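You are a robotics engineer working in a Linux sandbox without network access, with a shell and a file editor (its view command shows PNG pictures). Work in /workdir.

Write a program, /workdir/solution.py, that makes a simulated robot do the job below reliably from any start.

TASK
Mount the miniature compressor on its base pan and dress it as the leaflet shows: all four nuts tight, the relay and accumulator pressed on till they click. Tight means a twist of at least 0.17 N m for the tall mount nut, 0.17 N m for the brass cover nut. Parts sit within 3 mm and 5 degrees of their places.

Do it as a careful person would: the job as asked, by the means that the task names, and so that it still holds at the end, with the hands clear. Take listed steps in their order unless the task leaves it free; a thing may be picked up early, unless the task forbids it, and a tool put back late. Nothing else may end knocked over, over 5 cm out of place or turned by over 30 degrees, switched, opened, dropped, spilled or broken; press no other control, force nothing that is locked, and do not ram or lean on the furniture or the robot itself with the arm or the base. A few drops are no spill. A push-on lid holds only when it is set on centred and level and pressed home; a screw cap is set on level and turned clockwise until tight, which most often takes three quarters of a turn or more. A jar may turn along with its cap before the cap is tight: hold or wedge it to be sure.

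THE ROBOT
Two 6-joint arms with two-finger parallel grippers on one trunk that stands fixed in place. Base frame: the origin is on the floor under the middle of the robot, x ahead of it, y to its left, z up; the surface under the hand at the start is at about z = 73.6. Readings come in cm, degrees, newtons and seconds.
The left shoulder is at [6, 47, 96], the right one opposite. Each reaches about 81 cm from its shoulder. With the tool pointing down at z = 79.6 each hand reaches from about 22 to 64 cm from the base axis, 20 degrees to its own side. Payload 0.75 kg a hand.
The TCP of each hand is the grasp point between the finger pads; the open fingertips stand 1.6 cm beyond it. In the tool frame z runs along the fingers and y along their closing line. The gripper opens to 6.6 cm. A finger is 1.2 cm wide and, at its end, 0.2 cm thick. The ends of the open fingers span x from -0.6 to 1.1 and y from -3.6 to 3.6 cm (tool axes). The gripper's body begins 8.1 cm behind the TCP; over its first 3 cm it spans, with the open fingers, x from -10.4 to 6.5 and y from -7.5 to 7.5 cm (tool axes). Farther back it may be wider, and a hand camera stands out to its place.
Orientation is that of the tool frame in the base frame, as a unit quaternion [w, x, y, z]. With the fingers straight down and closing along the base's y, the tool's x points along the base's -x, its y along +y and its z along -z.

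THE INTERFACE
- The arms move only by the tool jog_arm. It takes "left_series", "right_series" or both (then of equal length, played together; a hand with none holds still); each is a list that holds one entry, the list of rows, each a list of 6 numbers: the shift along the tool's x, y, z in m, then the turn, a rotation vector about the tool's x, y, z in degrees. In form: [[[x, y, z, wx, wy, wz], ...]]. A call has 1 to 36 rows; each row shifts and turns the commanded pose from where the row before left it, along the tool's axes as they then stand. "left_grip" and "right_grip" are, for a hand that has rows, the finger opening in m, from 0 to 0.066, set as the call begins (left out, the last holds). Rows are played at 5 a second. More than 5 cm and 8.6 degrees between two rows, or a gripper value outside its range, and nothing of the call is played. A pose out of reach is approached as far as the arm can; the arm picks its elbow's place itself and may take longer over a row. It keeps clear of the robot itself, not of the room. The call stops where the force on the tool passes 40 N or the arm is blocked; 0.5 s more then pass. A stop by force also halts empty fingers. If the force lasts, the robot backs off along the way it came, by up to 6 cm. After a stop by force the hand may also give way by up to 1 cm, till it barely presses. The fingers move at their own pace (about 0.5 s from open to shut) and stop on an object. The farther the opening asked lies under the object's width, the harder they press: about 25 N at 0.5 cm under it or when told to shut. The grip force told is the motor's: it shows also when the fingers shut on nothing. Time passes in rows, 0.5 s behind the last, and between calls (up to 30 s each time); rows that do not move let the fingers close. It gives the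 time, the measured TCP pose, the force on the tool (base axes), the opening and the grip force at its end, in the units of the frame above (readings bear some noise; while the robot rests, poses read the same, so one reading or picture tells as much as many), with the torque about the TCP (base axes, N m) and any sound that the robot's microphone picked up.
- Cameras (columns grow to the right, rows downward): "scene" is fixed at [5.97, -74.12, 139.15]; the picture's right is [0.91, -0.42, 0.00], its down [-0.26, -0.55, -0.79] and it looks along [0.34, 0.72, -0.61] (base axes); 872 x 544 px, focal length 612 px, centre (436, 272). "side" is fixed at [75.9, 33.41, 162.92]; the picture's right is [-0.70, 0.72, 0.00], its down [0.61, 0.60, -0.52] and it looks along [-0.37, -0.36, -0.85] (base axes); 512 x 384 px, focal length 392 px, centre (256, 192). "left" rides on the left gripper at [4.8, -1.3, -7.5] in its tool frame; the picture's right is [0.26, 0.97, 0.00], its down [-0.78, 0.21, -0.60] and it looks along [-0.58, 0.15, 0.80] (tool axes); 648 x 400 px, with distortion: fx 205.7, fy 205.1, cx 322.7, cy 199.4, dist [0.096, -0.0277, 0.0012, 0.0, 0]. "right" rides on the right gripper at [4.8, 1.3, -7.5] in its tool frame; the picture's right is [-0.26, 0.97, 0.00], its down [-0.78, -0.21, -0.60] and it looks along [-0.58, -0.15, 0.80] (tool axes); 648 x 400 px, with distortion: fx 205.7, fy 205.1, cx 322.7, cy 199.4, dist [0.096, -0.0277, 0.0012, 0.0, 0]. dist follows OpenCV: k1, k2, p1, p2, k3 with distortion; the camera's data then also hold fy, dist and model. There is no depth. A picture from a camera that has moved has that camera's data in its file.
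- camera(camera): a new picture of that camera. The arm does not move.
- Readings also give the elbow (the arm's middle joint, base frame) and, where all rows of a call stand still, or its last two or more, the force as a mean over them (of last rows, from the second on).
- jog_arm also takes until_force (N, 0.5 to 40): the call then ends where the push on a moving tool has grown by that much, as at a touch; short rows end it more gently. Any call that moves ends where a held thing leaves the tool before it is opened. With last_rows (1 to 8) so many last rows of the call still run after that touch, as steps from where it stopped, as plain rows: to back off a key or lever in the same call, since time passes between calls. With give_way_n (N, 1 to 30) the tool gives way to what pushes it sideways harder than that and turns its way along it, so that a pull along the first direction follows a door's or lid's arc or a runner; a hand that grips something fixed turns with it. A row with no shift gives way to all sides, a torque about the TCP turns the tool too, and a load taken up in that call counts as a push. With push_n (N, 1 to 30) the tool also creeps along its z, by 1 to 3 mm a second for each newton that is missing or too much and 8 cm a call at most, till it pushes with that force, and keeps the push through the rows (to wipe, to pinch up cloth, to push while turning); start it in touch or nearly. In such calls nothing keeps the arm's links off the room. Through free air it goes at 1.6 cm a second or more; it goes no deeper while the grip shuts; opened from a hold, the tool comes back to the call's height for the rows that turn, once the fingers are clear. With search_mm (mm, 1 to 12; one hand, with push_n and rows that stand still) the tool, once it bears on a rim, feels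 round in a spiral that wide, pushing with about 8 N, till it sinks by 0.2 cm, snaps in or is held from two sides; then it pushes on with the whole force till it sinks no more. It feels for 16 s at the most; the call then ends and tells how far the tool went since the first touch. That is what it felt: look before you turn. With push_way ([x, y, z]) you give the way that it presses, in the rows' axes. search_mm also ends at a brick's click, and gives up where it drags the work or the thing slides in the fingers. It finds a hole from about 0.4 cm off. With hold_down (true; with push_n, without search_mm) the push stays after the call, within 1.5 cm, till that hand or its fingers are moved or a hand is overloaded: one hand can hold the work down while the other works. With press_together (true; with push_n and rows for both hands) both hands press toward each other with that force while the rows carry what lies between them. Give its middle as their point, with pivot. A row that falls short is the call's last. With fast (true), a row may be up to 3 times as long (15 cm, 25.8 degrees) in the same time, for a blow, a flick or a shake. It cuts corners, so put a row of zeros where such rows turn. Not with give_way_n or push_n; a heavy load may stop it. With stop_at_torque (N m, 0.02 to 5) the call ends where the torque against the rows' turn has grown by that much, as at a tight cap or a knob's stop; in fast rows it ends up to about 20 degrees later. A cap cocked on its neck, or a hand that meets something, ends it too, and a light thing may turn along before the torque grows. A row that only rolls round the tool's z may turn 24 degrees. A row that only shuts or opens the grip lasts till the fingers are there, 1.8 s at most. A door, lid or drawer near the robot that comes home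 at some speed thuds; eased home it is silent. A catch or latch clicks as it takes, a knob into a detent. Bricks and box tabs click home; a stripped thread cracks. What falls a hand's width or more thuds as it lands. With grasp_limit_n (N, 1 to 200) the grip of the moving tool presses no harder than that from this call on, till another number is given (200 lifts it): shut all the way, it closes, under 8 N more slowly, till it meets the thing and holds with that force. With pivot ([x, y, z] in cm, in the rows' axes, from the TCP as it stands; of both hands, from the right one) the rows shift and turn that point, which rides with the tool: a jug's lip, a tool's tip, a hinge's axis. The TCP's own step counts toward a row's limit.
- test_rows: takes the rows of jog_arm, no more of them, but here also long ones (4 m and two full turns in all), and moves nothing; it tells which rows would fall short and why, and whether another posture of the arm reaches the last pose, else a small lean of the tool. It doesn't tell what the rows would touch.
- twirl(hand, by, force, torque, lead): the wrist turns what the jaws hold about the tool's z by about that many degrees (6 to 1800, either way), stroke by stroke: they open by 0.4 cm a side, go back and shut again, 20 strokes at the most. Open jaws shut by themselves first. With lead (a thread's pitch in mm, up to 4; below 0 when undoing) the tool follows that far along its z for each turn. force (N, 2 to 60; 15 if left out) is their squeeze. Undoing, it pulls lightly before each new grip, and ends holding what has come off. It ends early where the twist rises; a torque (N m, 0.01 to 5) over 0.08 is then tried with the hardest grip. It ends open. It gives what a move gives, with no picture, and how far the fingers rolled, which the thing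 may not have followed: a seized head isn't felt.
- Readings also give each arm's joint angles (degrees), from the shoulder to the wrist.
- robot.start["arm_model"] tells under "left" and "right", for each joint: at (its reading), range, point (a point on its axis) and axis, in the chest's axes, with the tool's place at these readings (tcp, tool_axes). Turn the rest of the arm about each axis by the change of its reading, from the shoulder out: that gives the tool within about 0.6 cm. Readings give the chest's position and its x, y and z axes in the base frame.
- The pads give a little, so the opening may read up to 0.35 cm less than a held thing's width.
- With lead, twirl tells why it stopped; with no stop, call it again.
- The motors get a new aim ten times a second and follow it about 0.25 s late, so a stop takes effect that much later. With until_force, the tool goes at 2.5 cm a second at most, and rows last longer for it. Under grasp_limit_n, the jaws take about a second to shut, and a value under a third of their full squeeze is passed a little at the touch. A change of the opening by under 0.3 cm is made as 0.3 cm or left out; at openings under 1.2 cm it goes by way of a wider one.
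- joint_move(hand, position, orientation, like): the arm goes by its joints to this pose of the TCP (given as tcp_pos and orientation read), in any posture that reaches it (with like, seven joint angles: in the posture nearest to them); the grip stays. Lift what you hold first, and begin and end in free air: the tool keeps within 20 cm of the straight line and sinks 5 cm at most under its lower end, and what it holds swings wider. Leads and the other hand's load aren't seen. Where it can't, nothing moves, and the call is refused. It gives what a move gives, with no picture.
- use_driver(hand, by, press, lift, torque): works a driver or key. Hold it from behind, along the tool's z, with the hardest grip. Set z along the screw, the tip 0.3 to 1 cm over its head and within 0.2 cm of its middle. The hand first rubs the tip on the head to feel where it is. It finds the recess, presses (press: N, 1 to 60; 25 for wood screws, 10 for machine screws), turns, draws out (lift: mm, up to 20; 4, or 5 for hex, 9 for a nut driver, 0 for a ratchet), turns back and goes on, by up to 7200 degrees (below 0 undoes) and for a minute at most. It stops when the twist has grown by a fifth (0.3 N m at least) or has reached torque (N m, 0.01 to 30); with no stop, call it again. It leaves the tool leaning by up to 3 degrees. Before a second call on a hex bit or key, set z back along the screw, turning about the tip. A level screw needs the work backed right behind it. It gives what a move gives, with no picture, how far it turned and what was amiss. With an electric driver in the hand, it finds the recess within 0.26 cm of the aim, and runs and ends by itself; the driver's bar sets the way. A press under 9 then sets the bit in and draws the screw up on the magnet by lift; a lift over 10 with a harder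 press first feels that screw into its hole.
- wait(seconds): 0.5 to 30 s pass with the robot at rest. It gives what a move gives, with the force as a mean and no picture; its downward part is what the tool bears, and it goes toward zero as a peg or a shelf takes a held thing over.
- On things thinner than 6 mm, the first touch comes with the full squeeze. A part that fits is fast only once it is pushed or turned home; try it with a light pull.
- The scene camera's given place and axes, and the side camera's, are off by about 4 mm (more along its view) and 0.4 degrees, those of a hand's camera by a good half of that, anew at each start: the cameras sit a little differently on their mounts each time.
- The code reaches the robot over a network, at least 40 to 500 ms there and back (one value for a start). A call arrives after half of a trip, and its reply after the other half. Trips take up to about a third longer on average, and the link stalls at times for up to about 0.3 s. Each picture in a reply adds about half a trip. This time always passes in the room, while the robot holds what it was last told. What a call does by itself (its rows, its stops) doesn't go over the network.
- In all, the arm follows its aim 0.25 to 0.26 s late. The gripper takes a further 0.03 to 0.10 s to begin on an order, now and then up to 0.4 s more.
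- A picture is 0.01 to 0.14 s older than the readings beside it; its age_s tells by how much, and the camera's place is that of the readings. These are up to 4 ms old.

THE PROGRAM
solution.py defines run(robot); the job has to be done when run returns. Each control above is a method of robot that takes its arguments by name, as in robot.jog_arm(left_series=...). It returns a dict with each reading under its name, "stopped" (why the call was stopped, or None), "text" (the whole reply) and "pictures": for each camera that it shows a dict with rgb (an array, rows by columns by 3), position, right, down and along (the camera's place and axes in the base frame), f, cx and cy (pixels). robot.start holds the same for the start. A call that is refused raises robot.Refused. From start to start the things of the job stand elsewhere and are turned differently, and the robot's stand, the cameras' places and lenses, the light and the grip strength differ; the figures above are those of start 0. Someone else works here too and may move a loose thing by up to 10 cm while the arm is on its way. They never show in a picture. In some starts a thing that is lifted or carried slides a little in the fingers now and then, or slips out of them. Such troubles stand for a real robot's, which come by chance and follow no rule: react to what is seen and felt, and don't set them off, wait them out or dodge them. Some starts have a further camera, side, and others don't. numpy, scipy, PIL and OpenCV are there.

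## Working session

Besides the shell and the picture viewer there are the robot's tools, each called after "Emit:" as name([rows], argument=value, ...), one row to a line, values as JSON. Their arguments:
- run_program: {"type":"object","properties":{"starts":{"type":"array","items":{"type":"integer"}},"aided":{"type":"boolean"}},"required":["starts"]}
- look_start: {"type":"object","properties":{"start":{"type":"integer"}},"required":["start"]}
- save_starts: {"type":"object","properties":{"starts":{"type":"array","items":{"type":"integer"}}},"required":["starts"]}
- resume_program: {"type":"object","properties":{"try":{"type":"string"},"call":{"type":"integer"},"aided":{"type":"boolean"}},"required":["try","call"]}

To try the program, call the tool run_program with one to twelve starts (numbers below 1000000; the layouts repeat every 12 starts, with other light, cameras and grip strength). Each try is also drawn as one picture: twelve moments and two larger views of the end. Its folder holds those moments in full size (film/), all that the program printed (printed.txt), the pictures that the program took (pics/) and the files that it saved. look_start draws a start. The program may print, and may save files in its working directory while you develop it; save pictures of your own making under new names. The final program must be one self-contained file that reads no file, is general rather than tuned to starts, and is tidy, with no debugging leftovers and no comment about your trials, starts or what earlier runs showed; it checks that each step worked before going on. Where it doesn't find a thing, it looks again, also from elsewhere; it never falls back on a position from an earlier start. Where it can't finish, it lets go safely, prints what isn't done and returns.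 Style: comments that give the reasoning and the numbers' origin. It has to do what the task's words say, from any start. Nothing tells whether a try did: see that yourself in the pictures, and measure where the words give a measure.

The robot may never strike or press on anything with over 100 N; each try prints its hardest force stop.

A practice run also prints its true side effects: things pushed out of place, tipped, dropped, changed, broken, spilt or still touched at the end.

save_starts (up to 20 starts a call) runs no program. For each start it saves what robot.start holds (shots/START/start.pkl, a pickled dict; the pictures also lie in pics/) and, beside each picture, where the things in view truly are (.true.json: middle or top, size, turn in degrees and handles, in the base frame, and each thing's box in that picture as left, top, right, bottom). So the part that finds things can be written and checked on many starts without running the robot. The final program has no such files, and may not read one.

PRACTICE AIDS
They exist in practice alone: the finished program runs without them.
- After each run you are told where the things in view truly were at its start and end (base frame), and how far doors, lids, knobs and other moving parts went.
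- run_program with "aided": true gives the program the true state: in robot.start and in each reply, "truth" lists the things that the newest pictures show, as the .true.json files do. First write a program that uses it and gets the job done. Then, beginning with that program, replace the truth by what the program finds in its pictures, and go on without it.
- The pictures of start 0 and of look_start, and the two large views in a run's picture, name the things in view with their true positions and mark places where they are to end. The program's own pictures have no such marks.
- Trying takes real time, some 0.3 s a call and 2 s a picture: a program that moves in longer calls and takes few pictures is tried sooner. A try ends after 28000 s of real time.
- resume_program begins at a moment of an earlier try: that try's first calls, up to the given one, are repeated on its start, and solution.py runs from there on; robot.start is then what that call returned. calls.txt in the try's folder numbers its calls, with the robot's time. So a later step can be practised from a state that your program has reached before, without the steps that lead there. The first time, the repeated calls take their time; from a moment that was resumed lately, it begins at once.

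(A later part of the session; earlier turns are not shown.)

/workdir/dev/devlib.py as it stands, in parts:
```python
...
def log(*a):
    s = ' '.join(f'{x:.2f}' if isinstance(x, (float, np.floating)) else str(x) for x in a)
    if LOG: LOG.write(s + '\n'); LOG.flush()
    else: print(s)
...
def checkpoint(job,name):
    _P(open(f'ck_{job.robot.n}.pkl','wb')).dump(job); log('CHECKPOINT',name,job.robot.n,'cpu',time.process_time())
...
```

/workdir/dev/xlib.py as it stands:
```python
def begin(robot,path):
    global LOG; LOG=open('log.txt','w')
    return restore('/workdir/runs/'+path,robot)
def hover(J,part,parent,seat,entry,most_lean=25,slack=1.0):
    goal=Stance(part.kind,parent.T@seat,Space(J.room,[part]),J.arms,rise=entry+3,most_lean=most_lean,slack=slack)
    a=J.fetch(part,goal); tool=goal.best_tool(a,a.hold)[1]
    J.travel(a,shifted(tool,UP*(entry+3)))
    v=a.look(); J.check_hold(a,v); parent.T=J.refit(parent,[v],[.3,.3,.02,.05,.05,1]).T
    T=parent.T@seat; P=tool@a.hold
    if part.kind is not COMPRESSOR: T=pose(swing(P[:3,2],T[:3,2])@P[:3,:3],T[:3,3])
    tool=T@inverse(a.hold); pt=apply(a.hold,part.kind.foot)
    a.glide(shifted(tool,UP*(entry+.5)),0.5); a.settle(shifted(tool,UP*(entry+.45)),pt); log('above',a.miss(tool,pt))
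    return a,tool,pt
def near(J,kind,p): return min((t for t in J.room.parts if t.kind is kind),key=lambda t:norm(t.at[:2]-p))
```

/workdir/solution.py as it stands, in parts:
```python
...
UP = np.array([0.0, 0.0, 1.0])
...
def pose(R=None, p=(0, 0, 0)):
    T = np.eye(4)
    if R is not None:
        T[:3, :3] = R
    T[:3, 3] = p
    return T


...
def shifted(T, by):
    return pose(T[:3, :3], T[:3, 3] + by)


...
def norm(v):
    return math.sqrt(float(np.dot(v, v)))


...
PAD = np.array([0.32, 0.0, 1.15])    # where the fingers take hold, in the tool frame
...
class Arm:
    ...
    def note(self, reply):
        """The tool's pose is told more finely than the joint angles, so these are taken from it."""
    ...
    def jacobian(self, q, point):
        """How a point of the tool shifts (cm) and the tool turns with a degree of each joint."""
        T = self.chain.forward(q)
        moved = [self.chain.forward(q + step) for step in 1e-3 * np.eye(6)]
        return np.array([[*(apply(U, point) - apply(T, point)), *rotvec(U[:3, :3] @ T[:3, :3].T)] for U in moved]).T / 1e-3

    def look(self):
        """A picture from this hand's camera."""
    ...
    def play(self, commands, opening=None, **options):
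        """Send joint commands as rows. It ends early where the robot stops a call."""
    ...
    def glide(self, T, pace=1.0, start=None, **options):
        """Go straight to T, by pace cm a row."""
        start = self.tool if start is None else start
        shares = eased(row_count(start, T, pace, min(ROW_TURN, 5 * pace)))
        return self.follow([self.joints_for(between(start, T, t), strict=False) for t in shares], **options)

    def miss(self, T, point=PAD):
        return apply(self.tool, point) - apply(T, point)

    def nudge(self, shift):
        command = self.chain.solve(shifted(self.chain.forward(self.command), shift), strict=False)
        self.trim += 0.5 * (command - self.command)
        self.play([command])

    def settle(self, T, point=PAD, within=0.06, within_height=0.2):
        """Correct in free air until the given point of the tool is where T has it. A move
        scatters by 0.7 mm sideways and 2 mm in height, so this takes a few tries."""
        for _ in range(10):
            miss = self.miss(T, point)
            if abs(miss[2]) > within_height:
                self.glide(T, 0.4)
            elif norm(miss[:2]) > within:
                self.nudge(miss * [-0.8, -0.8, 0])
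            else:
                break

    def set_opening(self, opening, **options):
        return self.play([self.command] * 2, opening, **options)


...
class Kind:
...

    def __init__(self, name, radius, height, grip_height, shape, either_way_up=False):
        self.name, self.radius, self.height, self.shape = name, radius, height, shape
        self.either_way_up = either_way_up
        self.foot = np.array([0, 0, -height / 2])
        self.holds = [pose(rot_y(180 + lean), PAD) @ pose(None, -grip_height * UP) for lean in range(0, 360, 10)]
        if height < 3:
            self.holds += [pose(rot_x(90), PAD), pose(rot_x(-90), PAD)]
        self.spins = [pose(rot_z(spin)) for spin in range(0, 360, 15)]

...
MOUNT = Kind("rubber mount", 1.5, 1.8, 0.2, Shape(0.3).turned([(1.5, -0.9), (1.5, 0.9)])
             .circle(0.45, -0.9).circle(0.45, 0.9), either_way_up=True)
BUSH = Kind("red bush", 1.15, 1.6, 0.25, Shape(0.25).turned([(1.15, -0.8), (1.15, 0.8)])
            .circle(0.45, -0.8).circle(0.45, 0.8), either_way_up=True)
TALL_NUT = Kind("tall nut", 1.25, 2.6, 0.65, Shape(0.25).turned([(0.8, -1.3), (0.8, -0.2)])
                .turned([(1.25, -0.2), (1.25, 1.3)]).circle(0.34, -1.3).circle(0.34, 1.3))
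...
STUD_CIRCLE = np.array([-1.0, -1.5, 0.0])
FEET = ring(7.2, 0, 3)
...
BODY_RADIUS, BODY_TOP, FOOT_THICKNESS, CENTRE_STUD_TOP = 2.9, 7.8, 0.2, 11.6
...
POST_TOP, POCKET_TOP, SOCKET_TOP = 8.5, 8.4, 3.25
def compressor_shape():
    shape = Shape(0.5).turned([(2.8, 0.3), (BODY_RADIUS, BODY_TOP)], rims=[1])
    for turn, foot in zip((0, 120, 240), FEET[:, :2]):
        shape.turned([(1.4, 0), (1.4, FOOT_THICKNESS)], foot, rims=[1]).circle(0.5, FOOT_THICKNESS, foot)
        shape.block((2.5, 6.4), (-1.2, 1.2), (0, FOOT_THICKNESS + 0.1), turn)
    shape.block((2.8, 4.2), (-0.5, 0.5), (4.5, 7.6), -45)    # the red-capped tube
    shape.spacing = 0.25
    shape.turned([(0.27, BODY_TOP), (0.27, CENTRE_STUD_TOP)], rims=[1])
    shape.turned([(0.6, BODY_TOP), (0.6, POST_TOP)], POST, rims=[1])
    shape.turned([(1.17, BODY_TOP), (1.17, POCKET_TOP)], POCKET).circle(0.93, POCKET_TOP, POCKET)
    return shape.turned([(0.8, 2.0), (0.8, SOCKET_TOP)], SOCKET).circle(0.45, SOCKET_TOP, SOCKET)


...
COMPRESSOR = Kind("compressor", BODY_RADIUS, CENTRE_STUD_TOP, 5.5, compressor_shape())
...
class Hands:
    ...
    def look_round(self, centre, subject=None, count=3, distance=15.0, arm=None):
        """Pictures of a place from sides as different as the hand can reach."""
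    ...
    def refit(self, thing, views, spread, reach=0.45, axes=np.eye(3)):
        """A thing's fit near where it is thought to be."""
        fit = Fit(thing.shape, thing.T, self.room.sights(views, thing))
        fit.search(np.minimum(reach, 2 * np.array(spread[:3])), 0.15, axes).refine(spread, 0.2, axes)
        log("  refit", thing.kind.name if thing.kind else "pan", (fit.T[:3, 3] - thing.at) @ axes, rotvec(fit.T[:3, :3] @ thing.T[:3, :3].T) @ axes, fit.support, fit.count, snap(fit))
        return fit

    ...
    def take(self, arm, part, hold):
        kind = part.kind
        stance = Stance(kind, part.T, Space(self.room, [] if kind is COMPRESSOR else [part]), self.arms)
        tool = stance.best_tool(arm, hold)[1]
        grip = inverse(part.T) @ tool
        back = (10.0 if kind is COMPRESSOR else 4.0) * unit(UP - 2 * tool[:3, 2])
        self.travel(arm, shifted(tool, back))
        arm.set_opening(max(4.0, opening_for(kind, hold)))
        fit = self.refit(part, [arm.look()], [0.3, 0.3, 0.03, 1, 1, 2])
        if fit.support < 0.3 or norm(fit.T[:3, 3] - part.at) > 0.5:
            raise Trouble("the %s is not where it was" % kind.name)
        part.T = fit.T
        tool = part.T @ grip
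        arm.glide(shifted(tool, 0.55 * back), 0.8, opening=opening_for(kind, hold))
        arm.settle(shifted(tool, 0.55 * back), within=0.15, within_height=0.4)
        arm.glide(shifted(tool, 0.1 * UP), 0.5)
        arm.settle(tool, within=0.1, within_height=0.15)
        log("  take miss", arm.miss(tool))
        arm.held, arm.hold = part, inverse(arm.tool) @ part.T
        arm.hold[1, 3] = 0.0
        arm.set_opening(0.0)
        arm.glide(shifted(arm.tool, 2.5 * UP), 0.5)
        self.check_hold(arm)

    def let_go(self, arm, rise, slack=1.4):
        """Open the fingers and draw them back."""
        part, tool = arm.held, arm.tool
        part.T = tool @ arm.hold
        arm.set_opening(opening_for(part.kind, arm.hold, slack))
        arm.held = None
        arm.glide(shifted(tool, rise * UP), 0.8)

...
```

```bash
cd /workdir; grep -v '#' runs/014_start7/log.txt; sed -e 's/[a-z]* joints allow.*//' runs/014_start7/log.txt | grep '#' | sed -n 1,32p | cut -c8-; cat > snaps.py <<'EOF'
import sys,cv2,glob,numpy as np
d=glob.glob(f'/workdir/runs/{sys.argv[1]}')[0]; fs=sorted(glob.glob(d+'/snap/*.jpg'))
if len(sys.argv)>2:
    want=set()
    for a in sys.argv[2:]:
        lo,_,hi=a.partition('-'); want|=set(range(int(lo),int(hi or lo)+1))
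    fs=[f for f in fs if int(f[-7:-4]) in want]
W=1600; out=np.zeros((2400,W,3),np.uint8); x=y=h=0; wm=0
for f in fs:
    im=cv2.imread(f); cv2.putText(im,f[-7:-4],(2,14),0,0.5,(0,255,255))
    if x+im.shape[1]>W: x=0; y+=h; h=0
    if y+im.shape[0]>2400: break
    out[y:y+im.shape[0],x:x+im.shape[1]]=im; x+=im.shape[1]; h=max(h,im.shape[0]); wm=max(wm,x)
cv2.imwrite('/workdir/v/a.png',out[:y+h,:wm])
EOF
python3 snaps.py 014_start7
```

```text
LEG rubber mount [43.23  3.61 76.38] right [-0.34  0.   -0.94] goal [47.4  -8.45 77.54] [-0. -0.  1.] cpu 0.64
  refit rubber mount [0.01 0.07 0.  ] [0.05 0.02 0.  ] 0.85 68 snap1
  take miss [-0.01  0.01  0.11]
  refit rubber mount [-0.15 -0.02  0.08] [-0.3  -0.35  0.11] 0.57 47 snap2
  refit rubber mount [-0.01 -0.   -0.  ] [-0.18 -0.34  0.06] 0.61 47 snap3
  refit pan [-0.    0.03 -0.  ] [0.   0.   0.02] 0.68 131 snap4
above [0.01 0.   4.89]
h 3.50 [0.01 0.08 3.62]
h 2 [0.12 0.13 2.3 ]
h 0.80 [0.15 0.1  1.2 ]
h -0.10 [0.15 0.1  0.28]
  refit rubber mount [-0.12 -0.13 -0.21] [-0.13  0.17  0.  ] 0.85 52 snap5
CHECKPOINT mount 89 cpu 0.86
LEG rubber mount [35.93  6.12 76.09] right [ 0.34  0.   -0.94] goal [ 44.24 -20.49  77.52] [-0. -0.  1.] cpu 1.20
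  refit rubber mount [ 0.04 -0.02  0.  ] [ 0.06 -0.03  0.12] 0.82 45 snap6
  take miss [ 0.02 -0.03  0.03]
  refit rubber mount [ 0.   -0.02  0.05] [ 0.06 -0.05  0.03] 0.70 46 snap7
  refit rubber mount [-0.07 -0.02  0.14] [ 0.09 -0.07  0.03] 0.69 46 snap8
  refit pan [-0.   -0.02 -0.  ] [ 0.   -0.   -0.02] 0.80 66 snap9
above [ 0.02 -0.04  4.95]
h 3.50 [-0.03 -0.13  3.51]
h 2 [ 0.02 -0.02  2.13]
h 0.80 [0.03 0.01 0.89]
h -0.10 [ 0.03  0.03 -0.02]
  refit rubber mount [-0.04 -0.01 -0.07] [-0.04 -0.04  0.  ] 0.88 48 snap10
CHECKPOINT mount 119 cpu 1.41
LEG rubber mount [49.33 23.05 75.96] left [-0.17  0.   -0.98] stop [38.35 -0.15 76.35] [ 0. -0.  1.] cpu 1.71
  refit rubber mount [-0.04  0.05 -0.  ] [ 0.03 -0.1   0.15] 0.79 67 snap11
  take miss [-0.09  0.03  0.01]
  refit rubber mount [-0.13  0.02  0.21] [ 0.35  0.05 -0.07] 0.48 47 snap12
  set down miss [-0.12 -0.14 -0.04]
LEG rubber mount [38.23 -0.29 76.31] right [-0.17  0.   -0.98] goal [ 56.26 -17.21  77.52] [-0. -0.  1.] cpu 2.14
  refit rubber mount [-0.03  0.27  0.  ] [0.1  0.07 0.  ] 0.83 68 snap13
  take miss [0.04 0.02 0.09]
  refit rubber mount [-0.17 -0.11  0.15] [-0.37 -1.6   0.05] 0.51 48 snap14
  refit rubber mount [ 0.01  0.02 -0.01] [-0.32 -0.66  0.05] 0.51 48 snap15
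  refit pan [ 0.06 -0.01  0.  ] [-0.01 -0.    0.14] 0.81 64 snap16
above [ 0.   -0.05  4.89]
h 3.50 [ 0.01 -0.04  3.44]
h 2 [0.15 0.01 2.04]
h 0.80 [0.13 0.04 0.88]
h -0.10 [ 0.12  0.02 -0.02]
  refit rubber mount [-0.14 -0.04  0.01] [ 0.03 -0.16 -0.  ] 0.73 45 snap17
CHECKPOINT mount 154 cpu 2.34
65 jog_arm r 25  77.30 [42.66, 2.89, 81.7] F [-3.3, -5.8, 1.2] w 6.61 0.00  
66 jog_arm r 2 {'right_grip': 0.044000000000000004} 78.70 [42.72, 2.97, 81.71] F [-4.9, -5.9, 0.4] w 4.40 0.00  
68 jog_arm r 5 {'right_grip': 0.044000000000000004} 80.80 [42.91, 3.36, 79.96] F [-5.2, -6.1, 1.3] w 4.40 0.10  
69 jog_arm r 7  83.00 [42.91, 3.92, 77.84] F [-3.4, -4.3, 1.0] w 4.40 0.00  
70 jog_arm r 1  84.10 [42.89, 4.0, 77.86] F [-1.5, -2.7, 1.1] w 4.40 0.00  
71 jog_arm r 3  85.50 [42.86, 3.97, 77.81] F [2.0, 1.0, 0.6] w 4.40 0.10  
72 jog_arm r 1  86.40 [42.68, 3.72, 77.4] F [3.4, 3.8, 3.4] w 4.40 0.10  
73 jog_arm r 3  87.80 [42.78, 3.87, 77.81] F [-3.6, -4.2, -0.4] w 4.40 0.10  
74 jog_arm r 2 {'right_grip': 0.0} 89.10 [42.8, 3.98, 77.8] F [3.6, 4.1, 2.2] w 2.63 32.80  
75 jog_arm r 8  91.50 [42.67, 3.83, 79.99] F [1.8, 2.3, -2.5] w 2.63 33.20  
77 jog_arm r 14  95.40 [46.77, -8.49, 86.11] F [6.1, 5.4, -1.3] w 2.63 33.20  
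79 jog_arm r 7  98.00 [46.87, -8.46, 83.83] F [0.5, -0.1, 1.7] w 2.63 32.80  
80 jog_arm r 1  98.90 [46.76, -8.42, 83.6] F [-1.9, -1.5, 0.7] w 2.63 32.90  
81 jog_arm r 3  100.30 [46.83, -8.36, 83.64] F [0.6, 1.1, -0.5] w 2.63 32.80  
82 jog_arm r 3  101.70 [46.87, -8.29, 83.8] F [6.0, 3.9, -2.6] w 2.63 32.90  
83 jog_arm r 7  103.80 [46.87, -8.23, 82.53] F [1.5, 0.4, 2.0] w 2.69 33.60  
84 jog_arm r 8  106.20 [46.97, -8.2, 81.21] F [1.9, 1.0, 3.6] w 2.88 32.90  
85 jog_arm r 8  108.50 [47.0, -8.24, 80.1] F [1.8, 2.6, 2.5] w 2.88 33.10  
86 jog_arm r 7  110.70 [47.0, -8.24, 79.18] F [-1.8, -1.8, 2.4] w 2.88 33.30  
87 jog_arm r 2 {'right_grip': 0.04} 111.80 [46.91, -8.23, 78.93] F [-0.2, -1.3, 0.9] w 3.98 0.10  
88 jog_arm r 10  114.60 [46.91, -8.1, 85.36] F [1.1, 0.2, -2.9] w 3.98 0.10  
90 jog_arm r 21  120.20 [34.76, 5.51, 81.1] F [-2.1, -3.1, 1.3] w 3.98 0.20  
91 jog_arm r 2 {'right_grip': 0.044000000000000004} 121.40 [34.75, 5.46, 80.78] F [1.4, 2.0, 1.2] w 4.37 0.00  
93 jog_arm r 4 {'right_grip': 0.044000000000000004} 123.30 [35.03, 5.94, 79.6] F [-3.0, -6.1, 1.2] w 4.37 0.00  
94 jog_arm r 1  124.30 [35.21, 5.95, 79.58] F [-0.1, 0.7, -0.1] w 4.37 0.10  
95 jog_arm r 1  125.20 [35.05, 5.64, 78.99] F [2.1, 5.4, -0.7] w 4.37 0.00  
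96 jog_arm r 4  126.80 [35.15, 5.55, 79.39] F [-1.7, -4.9, 0.2] w 4.37 0.00  
97 jog_arm r 1  127.80 [35.23, 5.7, 79.6] F [-3.1, -6.7, 0.4] w 4.37 0.10  
98 jog_arm r 7  129.90 [35.46, 6.05, 77.59] F [-2.3, -5.0, 0.4] w 4.37 0.00  
99 jog_arm r 3  131.20 [35.44, 5.86, 77.27] F [-3.6, -6.8, 0.3] w 4.37 0.00  
100 jog_arm r 2 {'right_grip': 0.0} 132.60 [35.48, 5.9, 77.27] F [-0.4, 1.6, 5.4] w 2.66 32.60  
101 jog_arm r 8  135.00 [35.52, 5.75, 79.43] F [0.9, 0.9, -3.1] w 2.63 33.00  
```

View /workdir/v/a.png

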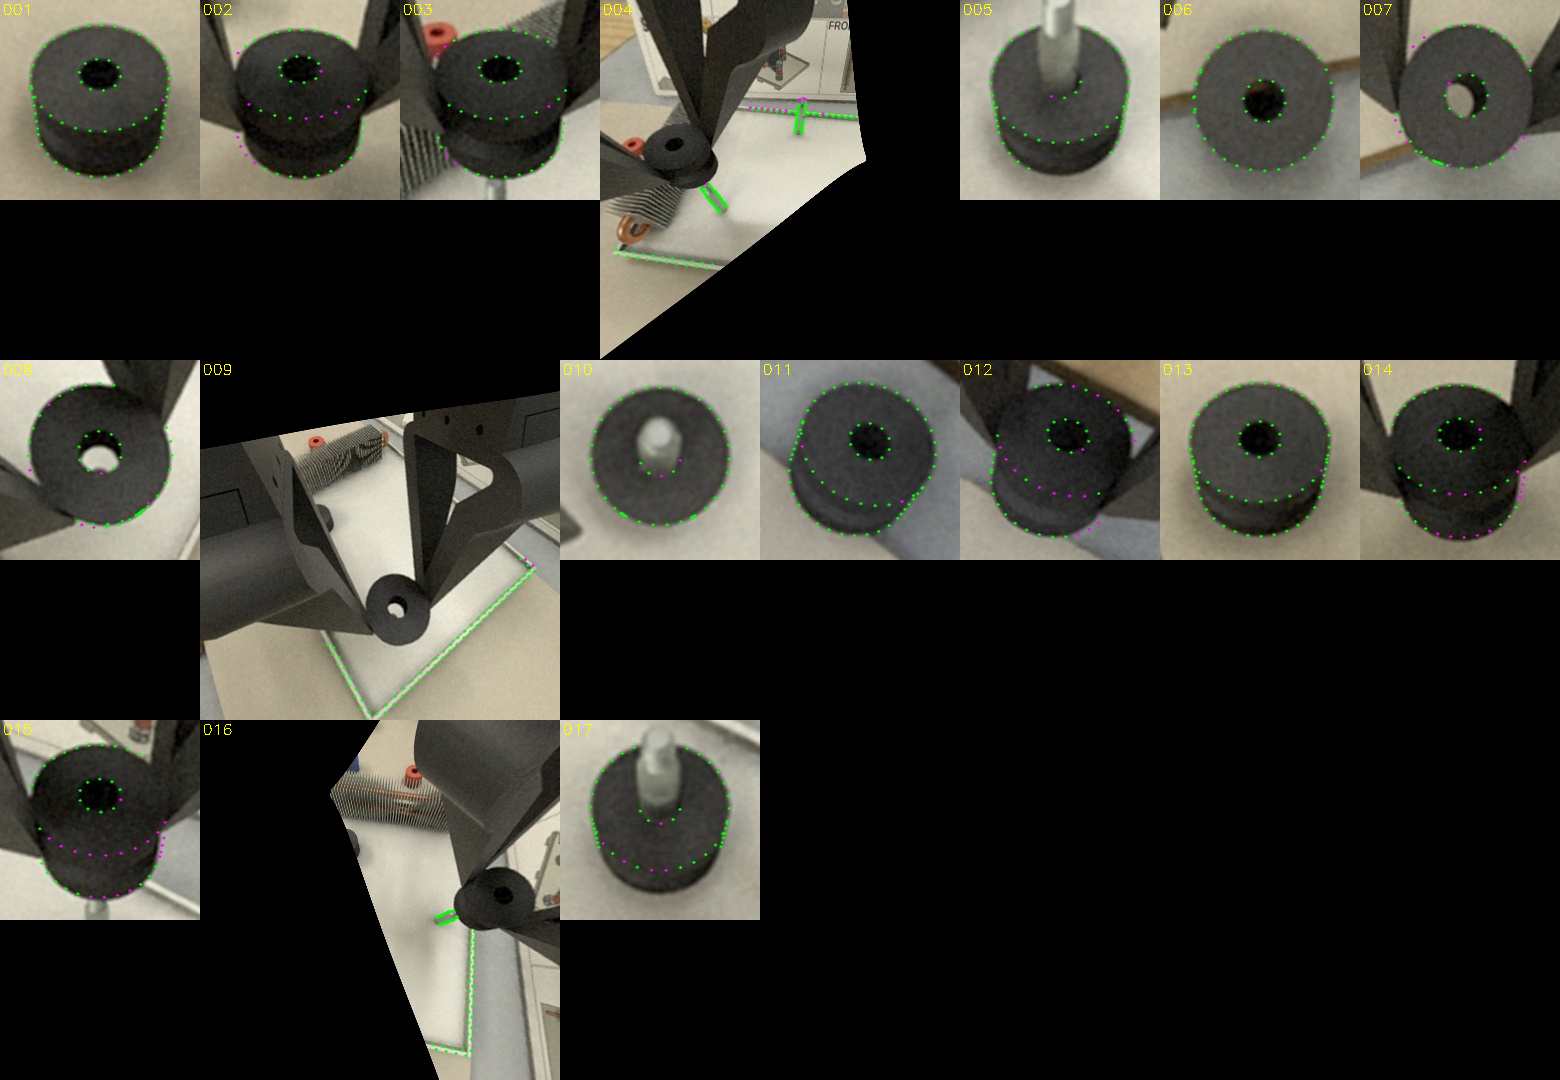

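```bash
cd /workdir; cat > rep.py <<'EOF'
def rep(f,a,b,n=1):
    import glob
    f=glob.glob(f'/workdir/src/{f}*')[0] if '/' not in f else '/workdir/'+f
    s=open(f).read()
    assert s.count(a)==n or (n==0 and a in s),(f,s.count(a),a)
    open(f,'w').write(s.replace(a,b))
def cut(f,a,z,b):
    import glob
    f=glob.glob(f'/workdir/src/{f}*')[0] if '/' not in f else '/workdir/'+f
    s=open(f).read(); assert s.count(a)==1,(f,s.count(a),a)
    i=s.index(a); j=s.index(z,i+1) if z else len(s)
    open(f,'w').write(s[:i]+b+s[j:])
EOF
cat > lg <<'EOF'
#!/bin/bash
# lg RUN [from] [to]: the log without clutter
sed -e 's/[a-z]* joints allow[^]]*\]//' -e 's/^     #/#/' -e 's/jog_arm/j/' -e 's/\(\.[0-9][0-9][0-9]\)[0-9]*/\1/g' -e 's/  */ /g' /workdir/runs/$1/log.txt | awk -v a=${2:-0} -v b=${3:-99999} '/^# /{n=$2} n>=a&&n<=b'
EOF
chmod +x lg; python3 - <<'EOF'
from rep import *
cut('30',"    def nudge(self","    def settle",'''    def nudge(self, shift, point):
        """A small level step, made by waist and wrist alone: shoulder and elbow stick."""
        J = self.jacobian(self.q, point) * np.array([[10, 10, 0, 1, 1, 1]]).T
        change = np.zeros(6)
        change[[0, 3, 4, 5]] = np.linalg.lstsq(J[:, [0, 3, 4, 5]], [*(10 * shift[:2]), 0, 0, 0, 0], rcond=None)[0]
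        self.trim += 0.5 * change
        self.play([self.command + change])

''')
rep('30',"self.nudge(miss * [-0.8, -0.8, 0])","self.nudge(-0.9 * miss, point)")
EOF
cat > dev/e11.py <<'EOF'
def run(robot):
    J=begin(robot,'014_start7/ck_154.pkl'); R=J.room
    c=near(J,COMPRESSOR,[0,0])
    a,tool,pt=hover(J,c,R.pan,pose(None,STUD_CIRCLE+UP*3.0),2.7)
    for h in (2,0.8,-0.1):
        a.glide(shifted(tool,UP*h),0.3,free=False); log('h',h,a.miss(tool,pt))
    J.let_go(a,9,1.0); c.T=J.refit(c,[a.look()]+J.look_round(c.at+4*UP,c,2,18),[.3,.3,.3,2,2,2]).T
    checkpoint(J,'comp')
    for p,i in (([51,14],1),([44,18],2),([56,2],0)):
        m=near(J,BUSH,p)
        a,tool,pt=hover(J,m,R.pan,pose(None,STUD_CIRCLE+FEET[i]+UP*4.0),2.5)
        for h in (1.8,0.8,-0.1):
            a.glide(shifted(tool,UP*h),0.3,free=False); log('h',h,a.miss(tool,pt))
        J.let_go(a,5,1.0); m.T=J.refit(m,[a.look()],[.3,.3,.3,2,2,2]).T
        checkpoint(J,'bush')
EOF
cat src/*.py dev/devlib.py dev/xlib.py dev/e11.py > solution.py
```

```text
(no output)
```

Emit:
resume_program(try="014_start7", call=154)

```text
start 7: the program crashed; ended at 427 s after 92 calls; force stops 0; side effects: none; picture: runs/015_start7/film.png
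truly, at the start (base frame, cm): miniature compressor middle [41.6, -39.4, 81.3], turned -96.0 degrees; black rubber mount middle [42.7, 4.0, 76.4], turned 0.0 degrees; red rubber bush middle [50.5, 14.3, 76.3], turned -109.0 degrees; black rubber mount middle [48.6, 23.5, 76.0], turned -47.0 degrees; red rubber bush middle [43.5, 18.9, 76.3], turned 150.0 degrees; black rubber mount middle [35.4, 6.4, 76.0], turned -133.0 degrees; red rubber bush middle [56.0, 2.6, 76.3], turned -103.0 degrees; overload protector middle [22.6, -36.1, 75.6], turned 17.0 degrees; round terminal cover middle [22.8, -44.9, 76.6], turned 163.0 degrees; tall mount nut middle [59.7, 16.0, 76.8], turned -11.0 degrees; tall mount nut middle [40.4, 13.7, 76.8], turned -144.0 degrees; tall mount nut middle [67.7, 13.4, 76.8], turned -30.0 degrees; suction accumulator middle [26.8, -16.0, 76.1], turned 177.0 degrees; blue start relay middle [47.8, 5.7, 76.5], turned 105.0 degrees; brass cover nut middle [31.4, -7.6, 75.4], turned 174.0 degrees; beige kit board middle [46.0, -14.2, 75.7], turned -104.0 degrees
truly, at the end (base frame, cm): miniature compressor middle [50.1, -15.3, 84.3], turned -104.0 degrees; black rubber mount middle [47.0, -8.0, 77.6], turned -46.0 degrees; red rubber bush middle [47.0, -8.0, 79.6], turned -104.0 degrees; black rubber mount middle [55.9, -16.7, 77.6], turned 139.0 degrees; red rubber bush middle [37.0, 0.3, 76.3], turned 136.0 degrees; black rubber mount middle [43.9, -20.1, 77.6], turned -31.0 degrees; red rubber bush middle [56.0, 2.6, 76.3], turned -103.0 degrees; overload protector middle [22.6, -36.1, 75.6], turned 17.0 degrees; round terminal cover middle [22.8, -44.9, 76.6], turned 163.0 degrees; tall mount nut middle [59.7, 16.0, 76.8], turned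 -11.0 degrees; tall mount nut middle [40.4, 13.7, 76.8], turned -144.0 degrees; tall mount nut middle [67.7, 13.4, 76.8], turned -30.0 degrees; suction accumulator middle [26.8, -16.0, 76.1], turned 177.0 degrees; blue start relay middle [47.8, 5.7, 76.5], turned 105.0 degrees; brass cover nut middle [31.4, -7.6, 75.4], turned 174.0 degrees; beige kit board middle [46.0, -14.2, 75.7], turned -104.0 degrees
Traceback (most recent call last):
  File "solution.py", line 1321, in run
    a,tool,pt=hover(J,m,R.pan,pose(None,STUD_CIRCLE+FEET[i]+UP*4.0),2.5)
              ~~~~~^^^^^^^^^^^^^^^^^^^^^^^^^^^^^^^^^^^^^^^^^^^^^^^^^^^^^
  File "solution.py", line 1302, in hover
    a=J.fetch(part,goal); tool=goal.best_tool(a,a.hold)[1]
  File "solution.py", line 1215, in fetch
    self.take(arm, part, hold)
    ~~~~~~~~~^^^^^^^^^^^^^^^^^
  File "solution.py", line 1142, in take
    raise Trouble("the %s is not where it was" % kind.name)
<run_path>.Trouble: the red bush is not where it was
```

```bash
cd /workdir; ./lg 015_start7 | grep -v '^#'; ./lg 015_start7 160 185 | grep '^#'; python3 snaps.py 015_start7
```

```text
LEG compressor [ 40.49 -39.66 75.43] right [ 0. 0. -1.] goal [ 49.36 -15.41 78.43] [-0. -0. 1.] cpu 3.64
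 refit compressor [-0. -0. 0.] [ 0.09 -0.01 0.03] 0.62 314 snap1
 take miss [ 0.09 0.04 -0.08]
 refit compressor [ 0.04 -0. -0.03] [-0.42 0.4 -0.41] 0.55 274 snap2
 refit compressor [ 0.02 0. -0. ] [-0.03 0.18 -0.19] 0.58 274 snap3
 refit pan [-0.11 -0.04 0. ] [-0. 0. -0.19] 0.90 35 snap4
above [ 0.02 -0.01 3.12]
h 2 [-0.16 0.01 1.83]
h 0.80 [-0.19 0.07 0.73]
h -0.10 [-0.14 0.05 0.17]
 refit compressor [ 0.06 -0.02 -0.03] [-0.11 -0.06 -0.53] 0.59 761 snap5
CHECKPOINT comp 183 cpu 4.11
LEG red bush [51.07 13.85 76.35] left [-0.17 0. -0.98] stop [37.92 -0.4 76.25] [ 0. -0. 1.] cpu 4.53
 refit red bush [-0.01 0.04 -0. ] [ 0.08 -0.06 -0. ] 0.73 67 snap6
 take miss [-0.04 -0.04 0.01]
 refit red bush [-0.37 0.13 0.67] [-0.12 0.28 0.02] 0.60 39 snap7
 set down miss [ 0.14 -0. -0.1 ]
LEG red bush [38.06 -0.4 76.15] right [ 0. 0. -1.] goal [47.35 -8.5 79.44] [-0. -0. 1.] cpu 5.06
 refit red bush [-0.27 0.41 -0. ] [-0.1 0.03 -0. ] 0.78 65 snap8
 take miss [ 0.02 -0.01 -0.03]
 refit red bush [-0.3 -0.14 0.41] [-0.5 0.84 0.01] 0.60 41 snap9
 refit red bush [ 0.01 0.01 -0.05] [-0.36 -0.45 0. ] 0.50 41 snap10
 refit pan [ 0.01 -0.02 -0. ] [0. 0. 0.1] 0.66 54 snap11
above [-0.02 0.04 3.03]
h 1.80 [-0.03 0.06 2.04]
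h 0.80 [0.07 0.11 2. ]
h -0.10 [0.21 0.43 0.52]
 refit red bush [-0.15 -0.36 -0.25] [-0.34 0.22 -0. ] 0.69 56 snap12
CHECKPOINT bush 227 cpu 5.31
LEG red bush [44.12 18.57 76.32] left [-0.17 0. -0.98] stop [37.92 -0.4 76.25] [ 0. -0. 1.] cpu 5.75
 refit red bush [-0. -0.01 -0. ] [-0.04 -0.03 0. ] 0.74 66 snap13
 take miss [ 0.02 -0.05 0.03]
 refit red bush [-0.36 0.13 0.67] [ 0.4 -0.5 -0.07] 0.58 42 snap14
 set down miss [-0.1 0.01 -0.07]
LEG red bush [37.82 -0.39 76.17] right [-0.17 0. -0.98] goal [ 44.2 -20.59 79.42] [-0. -0. 1.] cpu 6.32
 refit red bush [-0.27 0.51 -0. ] [-0.09 0.09 0. ] 0.79 66 snap15
# 160 j r 1 255.10 [40.64, -39.26, 87.17] F [0.9, -0.2, 1.2] w 6.61 0.00 
# 161 j r 13 258.50 [40.46, -39.42, 81.87] F [0.2, 0.2, 2.5] w 6.61 0.00 
# 162 j r 1 259.40 [40.39, -39.45, 81.69] F [-1.3, 0.0, 1.9] w 6.61 0.00 
# 163 j r 3 260.80 [40.71, -39.31, 81.92] F [-3.7, -0.4, 1.0] w 6.61 0.00 
# 164 j r 2 {'right_grip': 0.0} 262.10 [40.72, -39.32, 81.94] F [-1.8, 0.1, 0.1] w 5.71 32.90 
# 165 j r 7 264.30 [40.61, -39.44, 84.07] F [1.4, -0.2, -11.6] w 5.71 32.90 
# 167 j r 21 269.70 [49.38, -15.22, 90.21] F [-6.4, -4.7, -6.2] w 5.71 32.70 
# 169 j r 7 272.30 [49.23, -15.31, 87.79] F [-1.6, 0.4, -4.9] w 5.71 33.00 
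# 170 j r 3 273.60 [49.33, -15.14, 88.04] F [-6.5, -4.9, -6.8] w 5.71 33.40 
# 171 j r 1 274.60 [49.33, -15.14, 88.05] F [-3.1, -2.0, -6.1] w 5.71 32.80 
# 172 j r 1 275.50 [49.33, -15.14, 88.05] F [-2.2, -2.0, -5.8] w 5.71 34.20 
# 173 j r 1 276.50 [49.28, -15.18, 87.99] F [2.4, 0.9, -5.3] w 5.71 32.60 
# 174 j r 6 278.40 [49.11, -15.16, 86.7] F [0.4, 0.4, -4.2] w 5.71 33.10 
# 175 j r 6 280.40 [49.09, -15.09, 85.6] F [-0.8, 0.1, -3.6] w 5.71 32.80 
# 176 j r 5 282.10 [49.14, -15.14, 85.04] F [-2.8, -1.9, -0.8] w 5.71 33.50 
# 177 j r 2 {'right_grip': 0.066} 283.70 [49.18, -15.13, 85.02] F [2.4, 1.9, 0.5] w 6.61 0.00 
# 178 j r 14 287.30 [49.27, -15.06, 94.63] F [0.5, 1.1, -2.0] w 6.61 0.00 
# 180 j r 14 291.20 [46.96, -17.85, 93.21] F [7.0, 4.0, 0.7] w 6.61 0.10 
# 182 j r 22 296.80 [48.37, -17.06, 93.31] F [4.9, 2.4, -0.1] w 6.61 0.00 
# 184 j r 17 302.00 [33.29, -51.7, 109.38] F [4.1, -0.4, 0.9] w 6.61 0.00 
# 185 j l 22 307.10 [50.51, 14.84, 81.32] F [-5.1, 4.4, 0.7] w 4.45 0.00 
```

View /workdir/v/a.png

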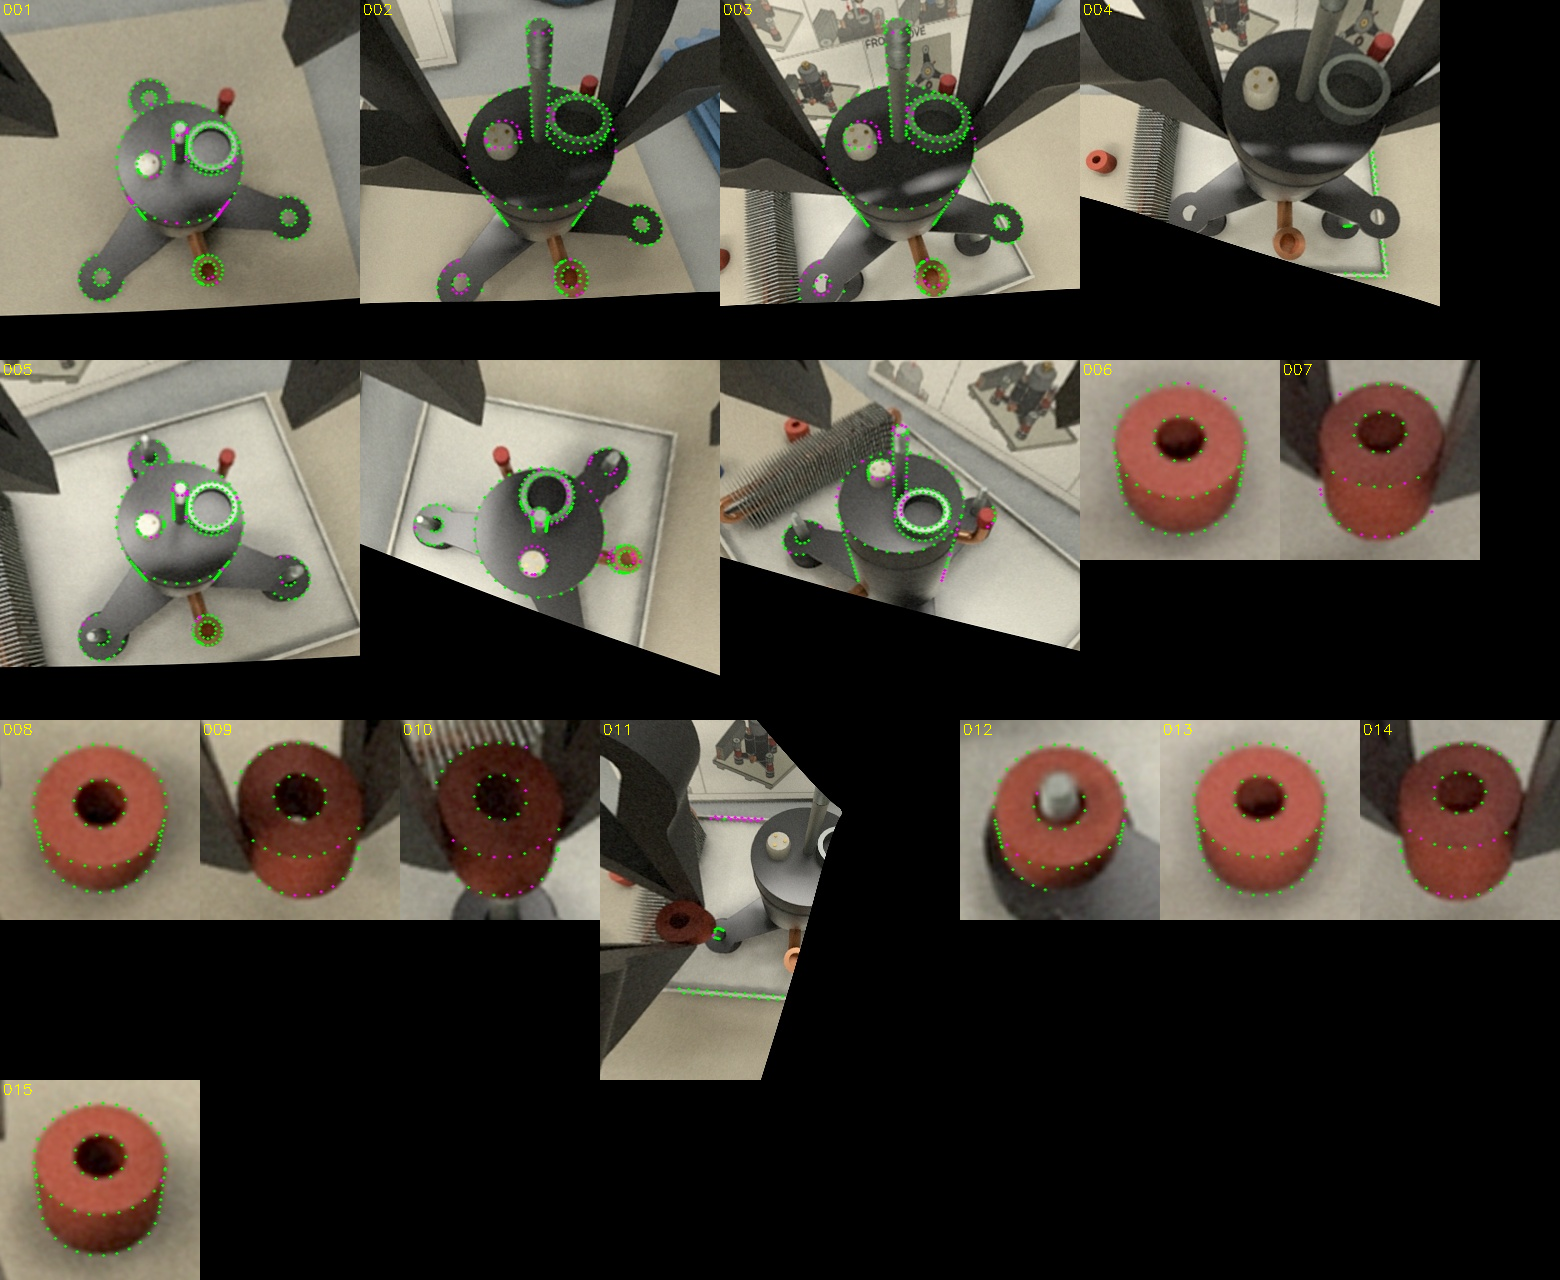

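```bash
cd /workdir; ./lg 015_start7 215 226 | grep '^#'; python3 - <<'EOF'
from rep import *
rep('50',"(0.6, BODY_TOP), (0.6, POST_TOP)","(0.5, BODY_TOP), (0.5, POST_TOP)")
rep('50',"either_way_up=True","rubber=True",2)
rep('50',"either_way_up=False","rubber=False")
rep('50',"self.either_way_up = either_way_up","self.rubber = rubber")
rep('70',"arm.set_opening(0.0)","arm.set_opening(0.0, grasp_limit_n=8 if kind.rubber else 200)")
rep('70',"norm(fit.T[:3, 3] - part.at) > 0.5","norm(fit.T[:3, 3] - part.at) > 0.8")
rep('30',"[self.command] * 2, opening","[self.command] * 4, opening")
EOF
cat > dev/e11.py <<'EOF'
def run(robot):
    J=begin(robot,'015_start7/ck_227.pkl'); R=J.room
    for p,i in (([44,18],2),([56,2],0)):
        m=near(J,BUSH,p)
        a,tool,pt=hover(J,m,R.pan,pose(None,STUD_CIRCLE+FEET[i]+UP*4.0),2.5)
        for h in (1.8,0.8,-0.1):
            a.glide(shifted(tool,UP*h),0.3,free=False); log('h',h,a.miss(tool,pt),a.opening)
        J.let_go(a,5,1.0); m.T=J.refit(m,[a.look()],[.3,.3,.3,2,2,2]).T
        checkpoint(J,'bush')
    m=near(J,TALL_NUT,[41,13])
    a,tool,pt=hover(J,m,R.pan,pose(None,STUD_CIRCLE+FEET[2]+UP*6.1),0.9,most_lean=4)
    checkpoint(J,'above')
    for h in (0.5,0):
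        a.glide(shifted(tool,UP*h),0.2,free=False); log('h',h,a.miss(tool,pt),a.q)
    for i in range(4):
        a.note(J.robot.twirl(hand=a.hand,by=360,force=15,torque=0.22,lead=1.0)); log('tw',a.miss(tool,PAD*[0,0,1]),a.q)
        J.refit(m,[a.look()],[.3,.3,.3,2,2,2]) if setattr(m,'T',tool@a.hold) is None else 0
EOF
cat src/*.py dev/devlib.py dev/xlib.py dev/e11.py > solution.py
```

```text
# 215 j r 8 360.50 [37.63, 0.59, 80.06] F [0.6, -0.4, -3.0] w 1.88 33.00 
# 217 j r 12 364.00 [46.61, -8.19, 86.26] F [5.0, 3.8, -3.1] w 1.88 33.40 
# 219 j r 7 366.60 [46.89, -8.18, 84.3] F [-0.1, 0.9, 1.6] w 1.88 32.30 
# 220 j r 3 367.90 [46.84, -8.19, 84.08] F [0.8, -0.2, 2.1] w 1.88 33.20 
# 221 j r 1 368.90 [46.74, -8.11, 84.08] F [-0.3, 0.1, 1.9] w 1.88 33.00 
# 222 j r 7 371.10 [46.74, -8.09, 83.09] F [-1.1, -0.5, 3.4] w 1.88 32.80 
# 223 j r 7 373.20 [46.82, -8.05, 83.05] F [-3.2, -4.1, 18.9] w 1.88 32.90 
# 224 j r 10 376.00 [46.94, -7.75, 81.57] F [2.2, 2.9, 3.7] w 2.16 32.80 
# 225 j r 2 {'right_grip': 0.033} 377.80 [46.91, -7.7, 81.55] F [0.1, 0.6, -0.5] w 3.28 0.00 
# 226 j r 9 380.30 [46.94, -7.72, 86.52] F [0.9, 1.4, -3.8] w 3.28 0.20 
```

Emit:
resume_program(try="015_start7", call=227)

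```text
start 7: the program ran to its end; ended at 853 s after 138 calls; force stops 0; side effects: none; picture: runs/016_start7/film.png
truly, at the start (base frame, cm): miniature compressor middle [41.6, -39.4, 81.3], turned -96.0 degrees; black rubber mount middle [42.7, 4.0, 76.4], turned 0.0 degrees; red rubber bush middle [50.5, 14.3, 76.3], turned -109.0 degrees; black rubber mount middle [48.6, 23.5, 76.0], turned -47.0 degrees; red rubber bush middle [43.5, 18.9, 76.3], turned 150.0 degrees; black rubber mount middle [35.4, 6.4, 76.0], turned -133.0 degrees; red rubber bush middle [56.0, 2.6, 76.3], turned -103.0 degrees; overload protector middle [22.6, -36.1, 75.6], turned 17.0 degrees; round terminal cover middle [22.8, -44.9, 76.6], turned 163.0 degrees; tall mount nut middle [59.7, 16.0, 76.8], turned -11.0 degrees; tall mount nut middle [40.4, 13.7, 76.8], turned -144.0 degrees; tall mount nut middle [67.7, 13.4, 76.8], turned -30.0 degrees; suction accumulator middle [26.8, -16.0, 76.1], turned 177.0 degrees; blue start relay middle [47.8, 5.7, 76.5], turned 105.0 degrees; brass cover nut middle [31.4, -7.6, 75.4], turned 174.0 degrees; beige kit board middle [46.0, -14.2, 75.7], turned -104.0 degrees
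truly, at the end (base frame, cm): miniature compressor middle [50.3, -15.1, 84.3], turned -104.0 degrees; black rubber mount middle [47.0, -8.0, 77.6], turned -46.0 degrees; red rubber bush middle [47.0, -7.9, 79.6], turned -104.0 degrees; black rubber mount middle [56.0, -16.6, 77.6], turned 139.0 degrees; red rubber bush middle [44.0, -20.0, 79.6], turned 133.0 degrees; black rubber mount middle [43.9, -20.1, 77.6], turned -33.0 degrees; red rubber bush middle [55.9, -16.7, 79.6], turned 159.0 degrees; overload protector middle [22.6, -36.1, 75.6], turned 17.0 degrees; round terminal cover middle [22.8, -44.9, 76.6], turned 163.0 degrees; tall mount nut middle [59.7, 16.0, 76.8], turned -11.0 degrees; tall mount nut middle [44.0, -20.1, 82.2], turned -79.0 degrees; tall mount nut middle [67.7, 13.5, 76.8], turned -30.0 degrees; suction accumulator middle [26.8, -16.0, 76.1], turned 177.0 degrees; blue start relay middle [47.8, 5.7, 76.5], turned 105.0 degrees; brass cover nut middle [31.4, -7.6, 75.4], turned 174.0 degrees; beige kit board middle [46.1, -14.2, 75.7], turned -104.0 degrees
```

```bash
cd /workdir; ./lg 016_start7 | grep -v '^#.* j '; python3 snaps.py 016_start7
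```

```text
LEG red bush [44.12 18.57 76.32] left [-0.17 0. -0.98] stop [37.92 -0.4 76.25] [ 0. -0. 1.] cpu 0.95
 refit red bush [ 0.04 -0.03 -0. ] [-0.04 -0.01 0. ] 0.72 66 snap1
 take miss [ 0.01 -0.08 0.04]
 refit red bush [-0.04 0.03 0.26] [ 0.36 -0.1 -0.06] 0.72 48 snap2
 set down miss [ 0.07 -0. -0.07]
LEG red bush [37.99 -0.4 76.18] right [-0.17 0. -0.98] goal [ 44.2 -20.59 79.42] [-0. -0. 1.] cpu 1.56
 refit red bush [-0.01 0.25 -0. ] [-0.07 0.05 0. ] 0.77 67 snap3
 take miss [-0.04 0.07 -0.1 ]
 refit red bush [-0.05 -0.04 0.07] [-0.43 1.44 0.09] 0.69 47 snap4
 refit red bush [ 0. -0.01 -0.01] [-0.1 -0.32 0.02] 0.70 47 snap5
 refit pan [ 0.05 0.1 -0. ] [ 0. -0. -0.03] 0.70 111 snap6
above [-0.04 -0.01 3.04]
h 1.80 [-0. 0.01 2.06] 2.10
h 0.80 [0.13 0.15 1.1 ] 2.18
h -0.10 [0.18 0.21 0.2 ] 2.18
 refit red bush [-0.05 -0.11 -0.18] [-0.37 0.48 0. ] 0.76 43 snap7
CHECKPOINT bush 273 cpu 1.85
LEG red bush [56.48 2.11 76.35] left [-0.5 0. -0.87] stop [36.78 -4.75 76.24] [ 0. -0. 1.] cpu 2.24
 refit red bush [-0.01 -0. -0.01] [ 0.07 0.01 -0. ] 0.73 67 snap8
 take miss [ 0.02 -0.02 -0.12]
 refit red bush [-0.58 0.11 0.39] [-0.07 -1.22 0.04] 0.71 50 snap9
 set down miss [-0. 0.03 -0.13]
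LEG red bush [36.78 -4.72 76.1 ] right [ 0. 0. -1.] goal [ 56.28 -17.18 79.43] [-0. -0. 1.] cpu 2.78
 refit red bush [-0.02 0.62 0. ] [-0.08 0.03 0. ] 0.76 66 snap10
 take miss [-0.07 -0.01 -0.1 ]
 refit red bush [-0.12 -0.11 0.25] [0.17 1.71 0. ] 0.66 51 snap11
 refit red bush [ 0.02 0.02 -0.05] [ 0.08 0.06 -0. ] 0.71 50 snap12
 refit pan [-0.18 0.02 0. ] [-0.01 -0. -0.2 ] 0.67 66 snap13
above [0.02 0.02 2.92]
h 1.80 [ 0.17 -0.01 1.96] 2.16
h 0.80 [ 0.34 -0.06 1.23] 2.24
h -0.10 [ 0.44 -0.02 0.64] 2.24
 refit red bush [-0.13 -0.01 -0.6 ] [-0.12 0.76 0.01] 0.70 46 snap14
CHECKPOINT bush 314 cpu 3.04
LEG tall nut [41. 13.47 76.77] left [-0.17 0. -0.98] stop [36.9 -4.68 76.74] [ 0. -0. 1.] cpu 3.36
 refit tall nut [-0.06 -0.05 -0. ] [ 0.04 0.02 -0. ] 0.53 71 snap15
 take miss [ 0.06 -0.06 -0.01]
 refit tall nut [-0.15 0.01 0.14] [ 0.29 0.65 -0.05] 0.66 60 snap16
 set down miss [-0.01 -0.13 -0.09]
LEG tall nut [36.89 -4.82 76.65] right [ 0. 0. -1.] goal [ 44.05 -20.44 81.53] [-0. -0. 1.] cpu 3.89
 refit tall nut [-0.01 0.19 -0. ] [-0. 0.18 -0. ] 0.45 67 snap17
 take miss [ 0.04 0.09 -0. ]
 refit tall nut [ 0.1 -0.01 -0.15] [-0.18 -0.48 -0. ] 0.66 55 snap18
 refit tall nut [-0. -0.01 0.02] [-0.1 0.07 0. ] 0.65 54 snap19
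 refit pan [ 0.15 -0.05 0. ] [-0. -0. 0.16] 0.83 86 snap20
above [-0.09 0.08 1.29]
CHECKPOINT above 355 cpu 4.12
h 0.50 [-0.01 -0.02 0.77] [35.04 32. 86.82 0.63 62.08 3.28]
h 0 [ 0.02 -0.02 0.75] [35.02 32.06 86.76 0.63 62.09 3.26]
# 358 twirl r 0 {'by': 360, 'force': 15, 'torque': 0.22, 'lead': 1.0} 703.40 [43.89, -20.12, 82.12] F [3.2, 2.1, -0.9] w 6.55 0.10 fingers rolled: 201.0 | strokes: 4
tw [-0.47 -0.23 -0.97] [ 34.57 33.85 87.34 2.07 61.32 153.95]
 refit tall nut [-0.01 -0.01 0.58] [-0.12 0.11 0. ] 0.66 74 snap21
# 360 twirl r 0 {'by': 360, 'force': 15, 'torque': 0.22, 'lead': 1.0} 778.40 [43.97, -20.13, 82.19] F [-0.9, -0.1, 1.0] w 6.61 0.00 fingers rolled: 1.0 | strokes: 2
tw [-0.37 -0.22 -0.9 ] [ 34.4 33. 88.73 2.39 59.27 175.46]
 refit tall nut [-0.04 0.05 0.6 ] [-0.13 0.17 -0. ] 0.62 73 snap22
# 362 twirl r 0 {'by': 360, 'force': 15, 'torque': 0.22, 'lead': 1.0} 847.30 [44.25, -19.97, 86.2] F [-2.0, -0.6, 5.2] w 6.55 0.10 the force on the tool changed by as much as was asked; the commanded pose is now the measured one stopped: the force on the tool changed by as much as was asked; the commanded pose is now the measured one | fingers rolled: 32.0 | strokes: 2
tw [-0.1 -0.09 3.1 ] [34.45 30.48 84.54 2.04 67.01 55.52]
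 refit tall nut [ 0.12 -0.02 0.38] [ 0.03 -0.02 -0. ] 0.67 68 snap23
# 364 twirl r 0 {'by': 360, 'force': 15, 'torque': 0.22, 'lead': 1.0} 852.90 [44.23, -20.09, 86.2] F [-0.1, -0.3, 0.1] w 0.00 5.10 the jaws are shut, and hold nothing fingers rolled: 0.0 | strokes: 0 | stopped: the jaws are shut, and hold nothing
tw [-0.13 -0.22 3.1 ] [34.34 30.53 84.46 2.04 67.36 55.88]
 refit tall nut [0.08 0.03 0.5 ] [-0.17 -0.13 -0. ] 0.74 46 snap24
```

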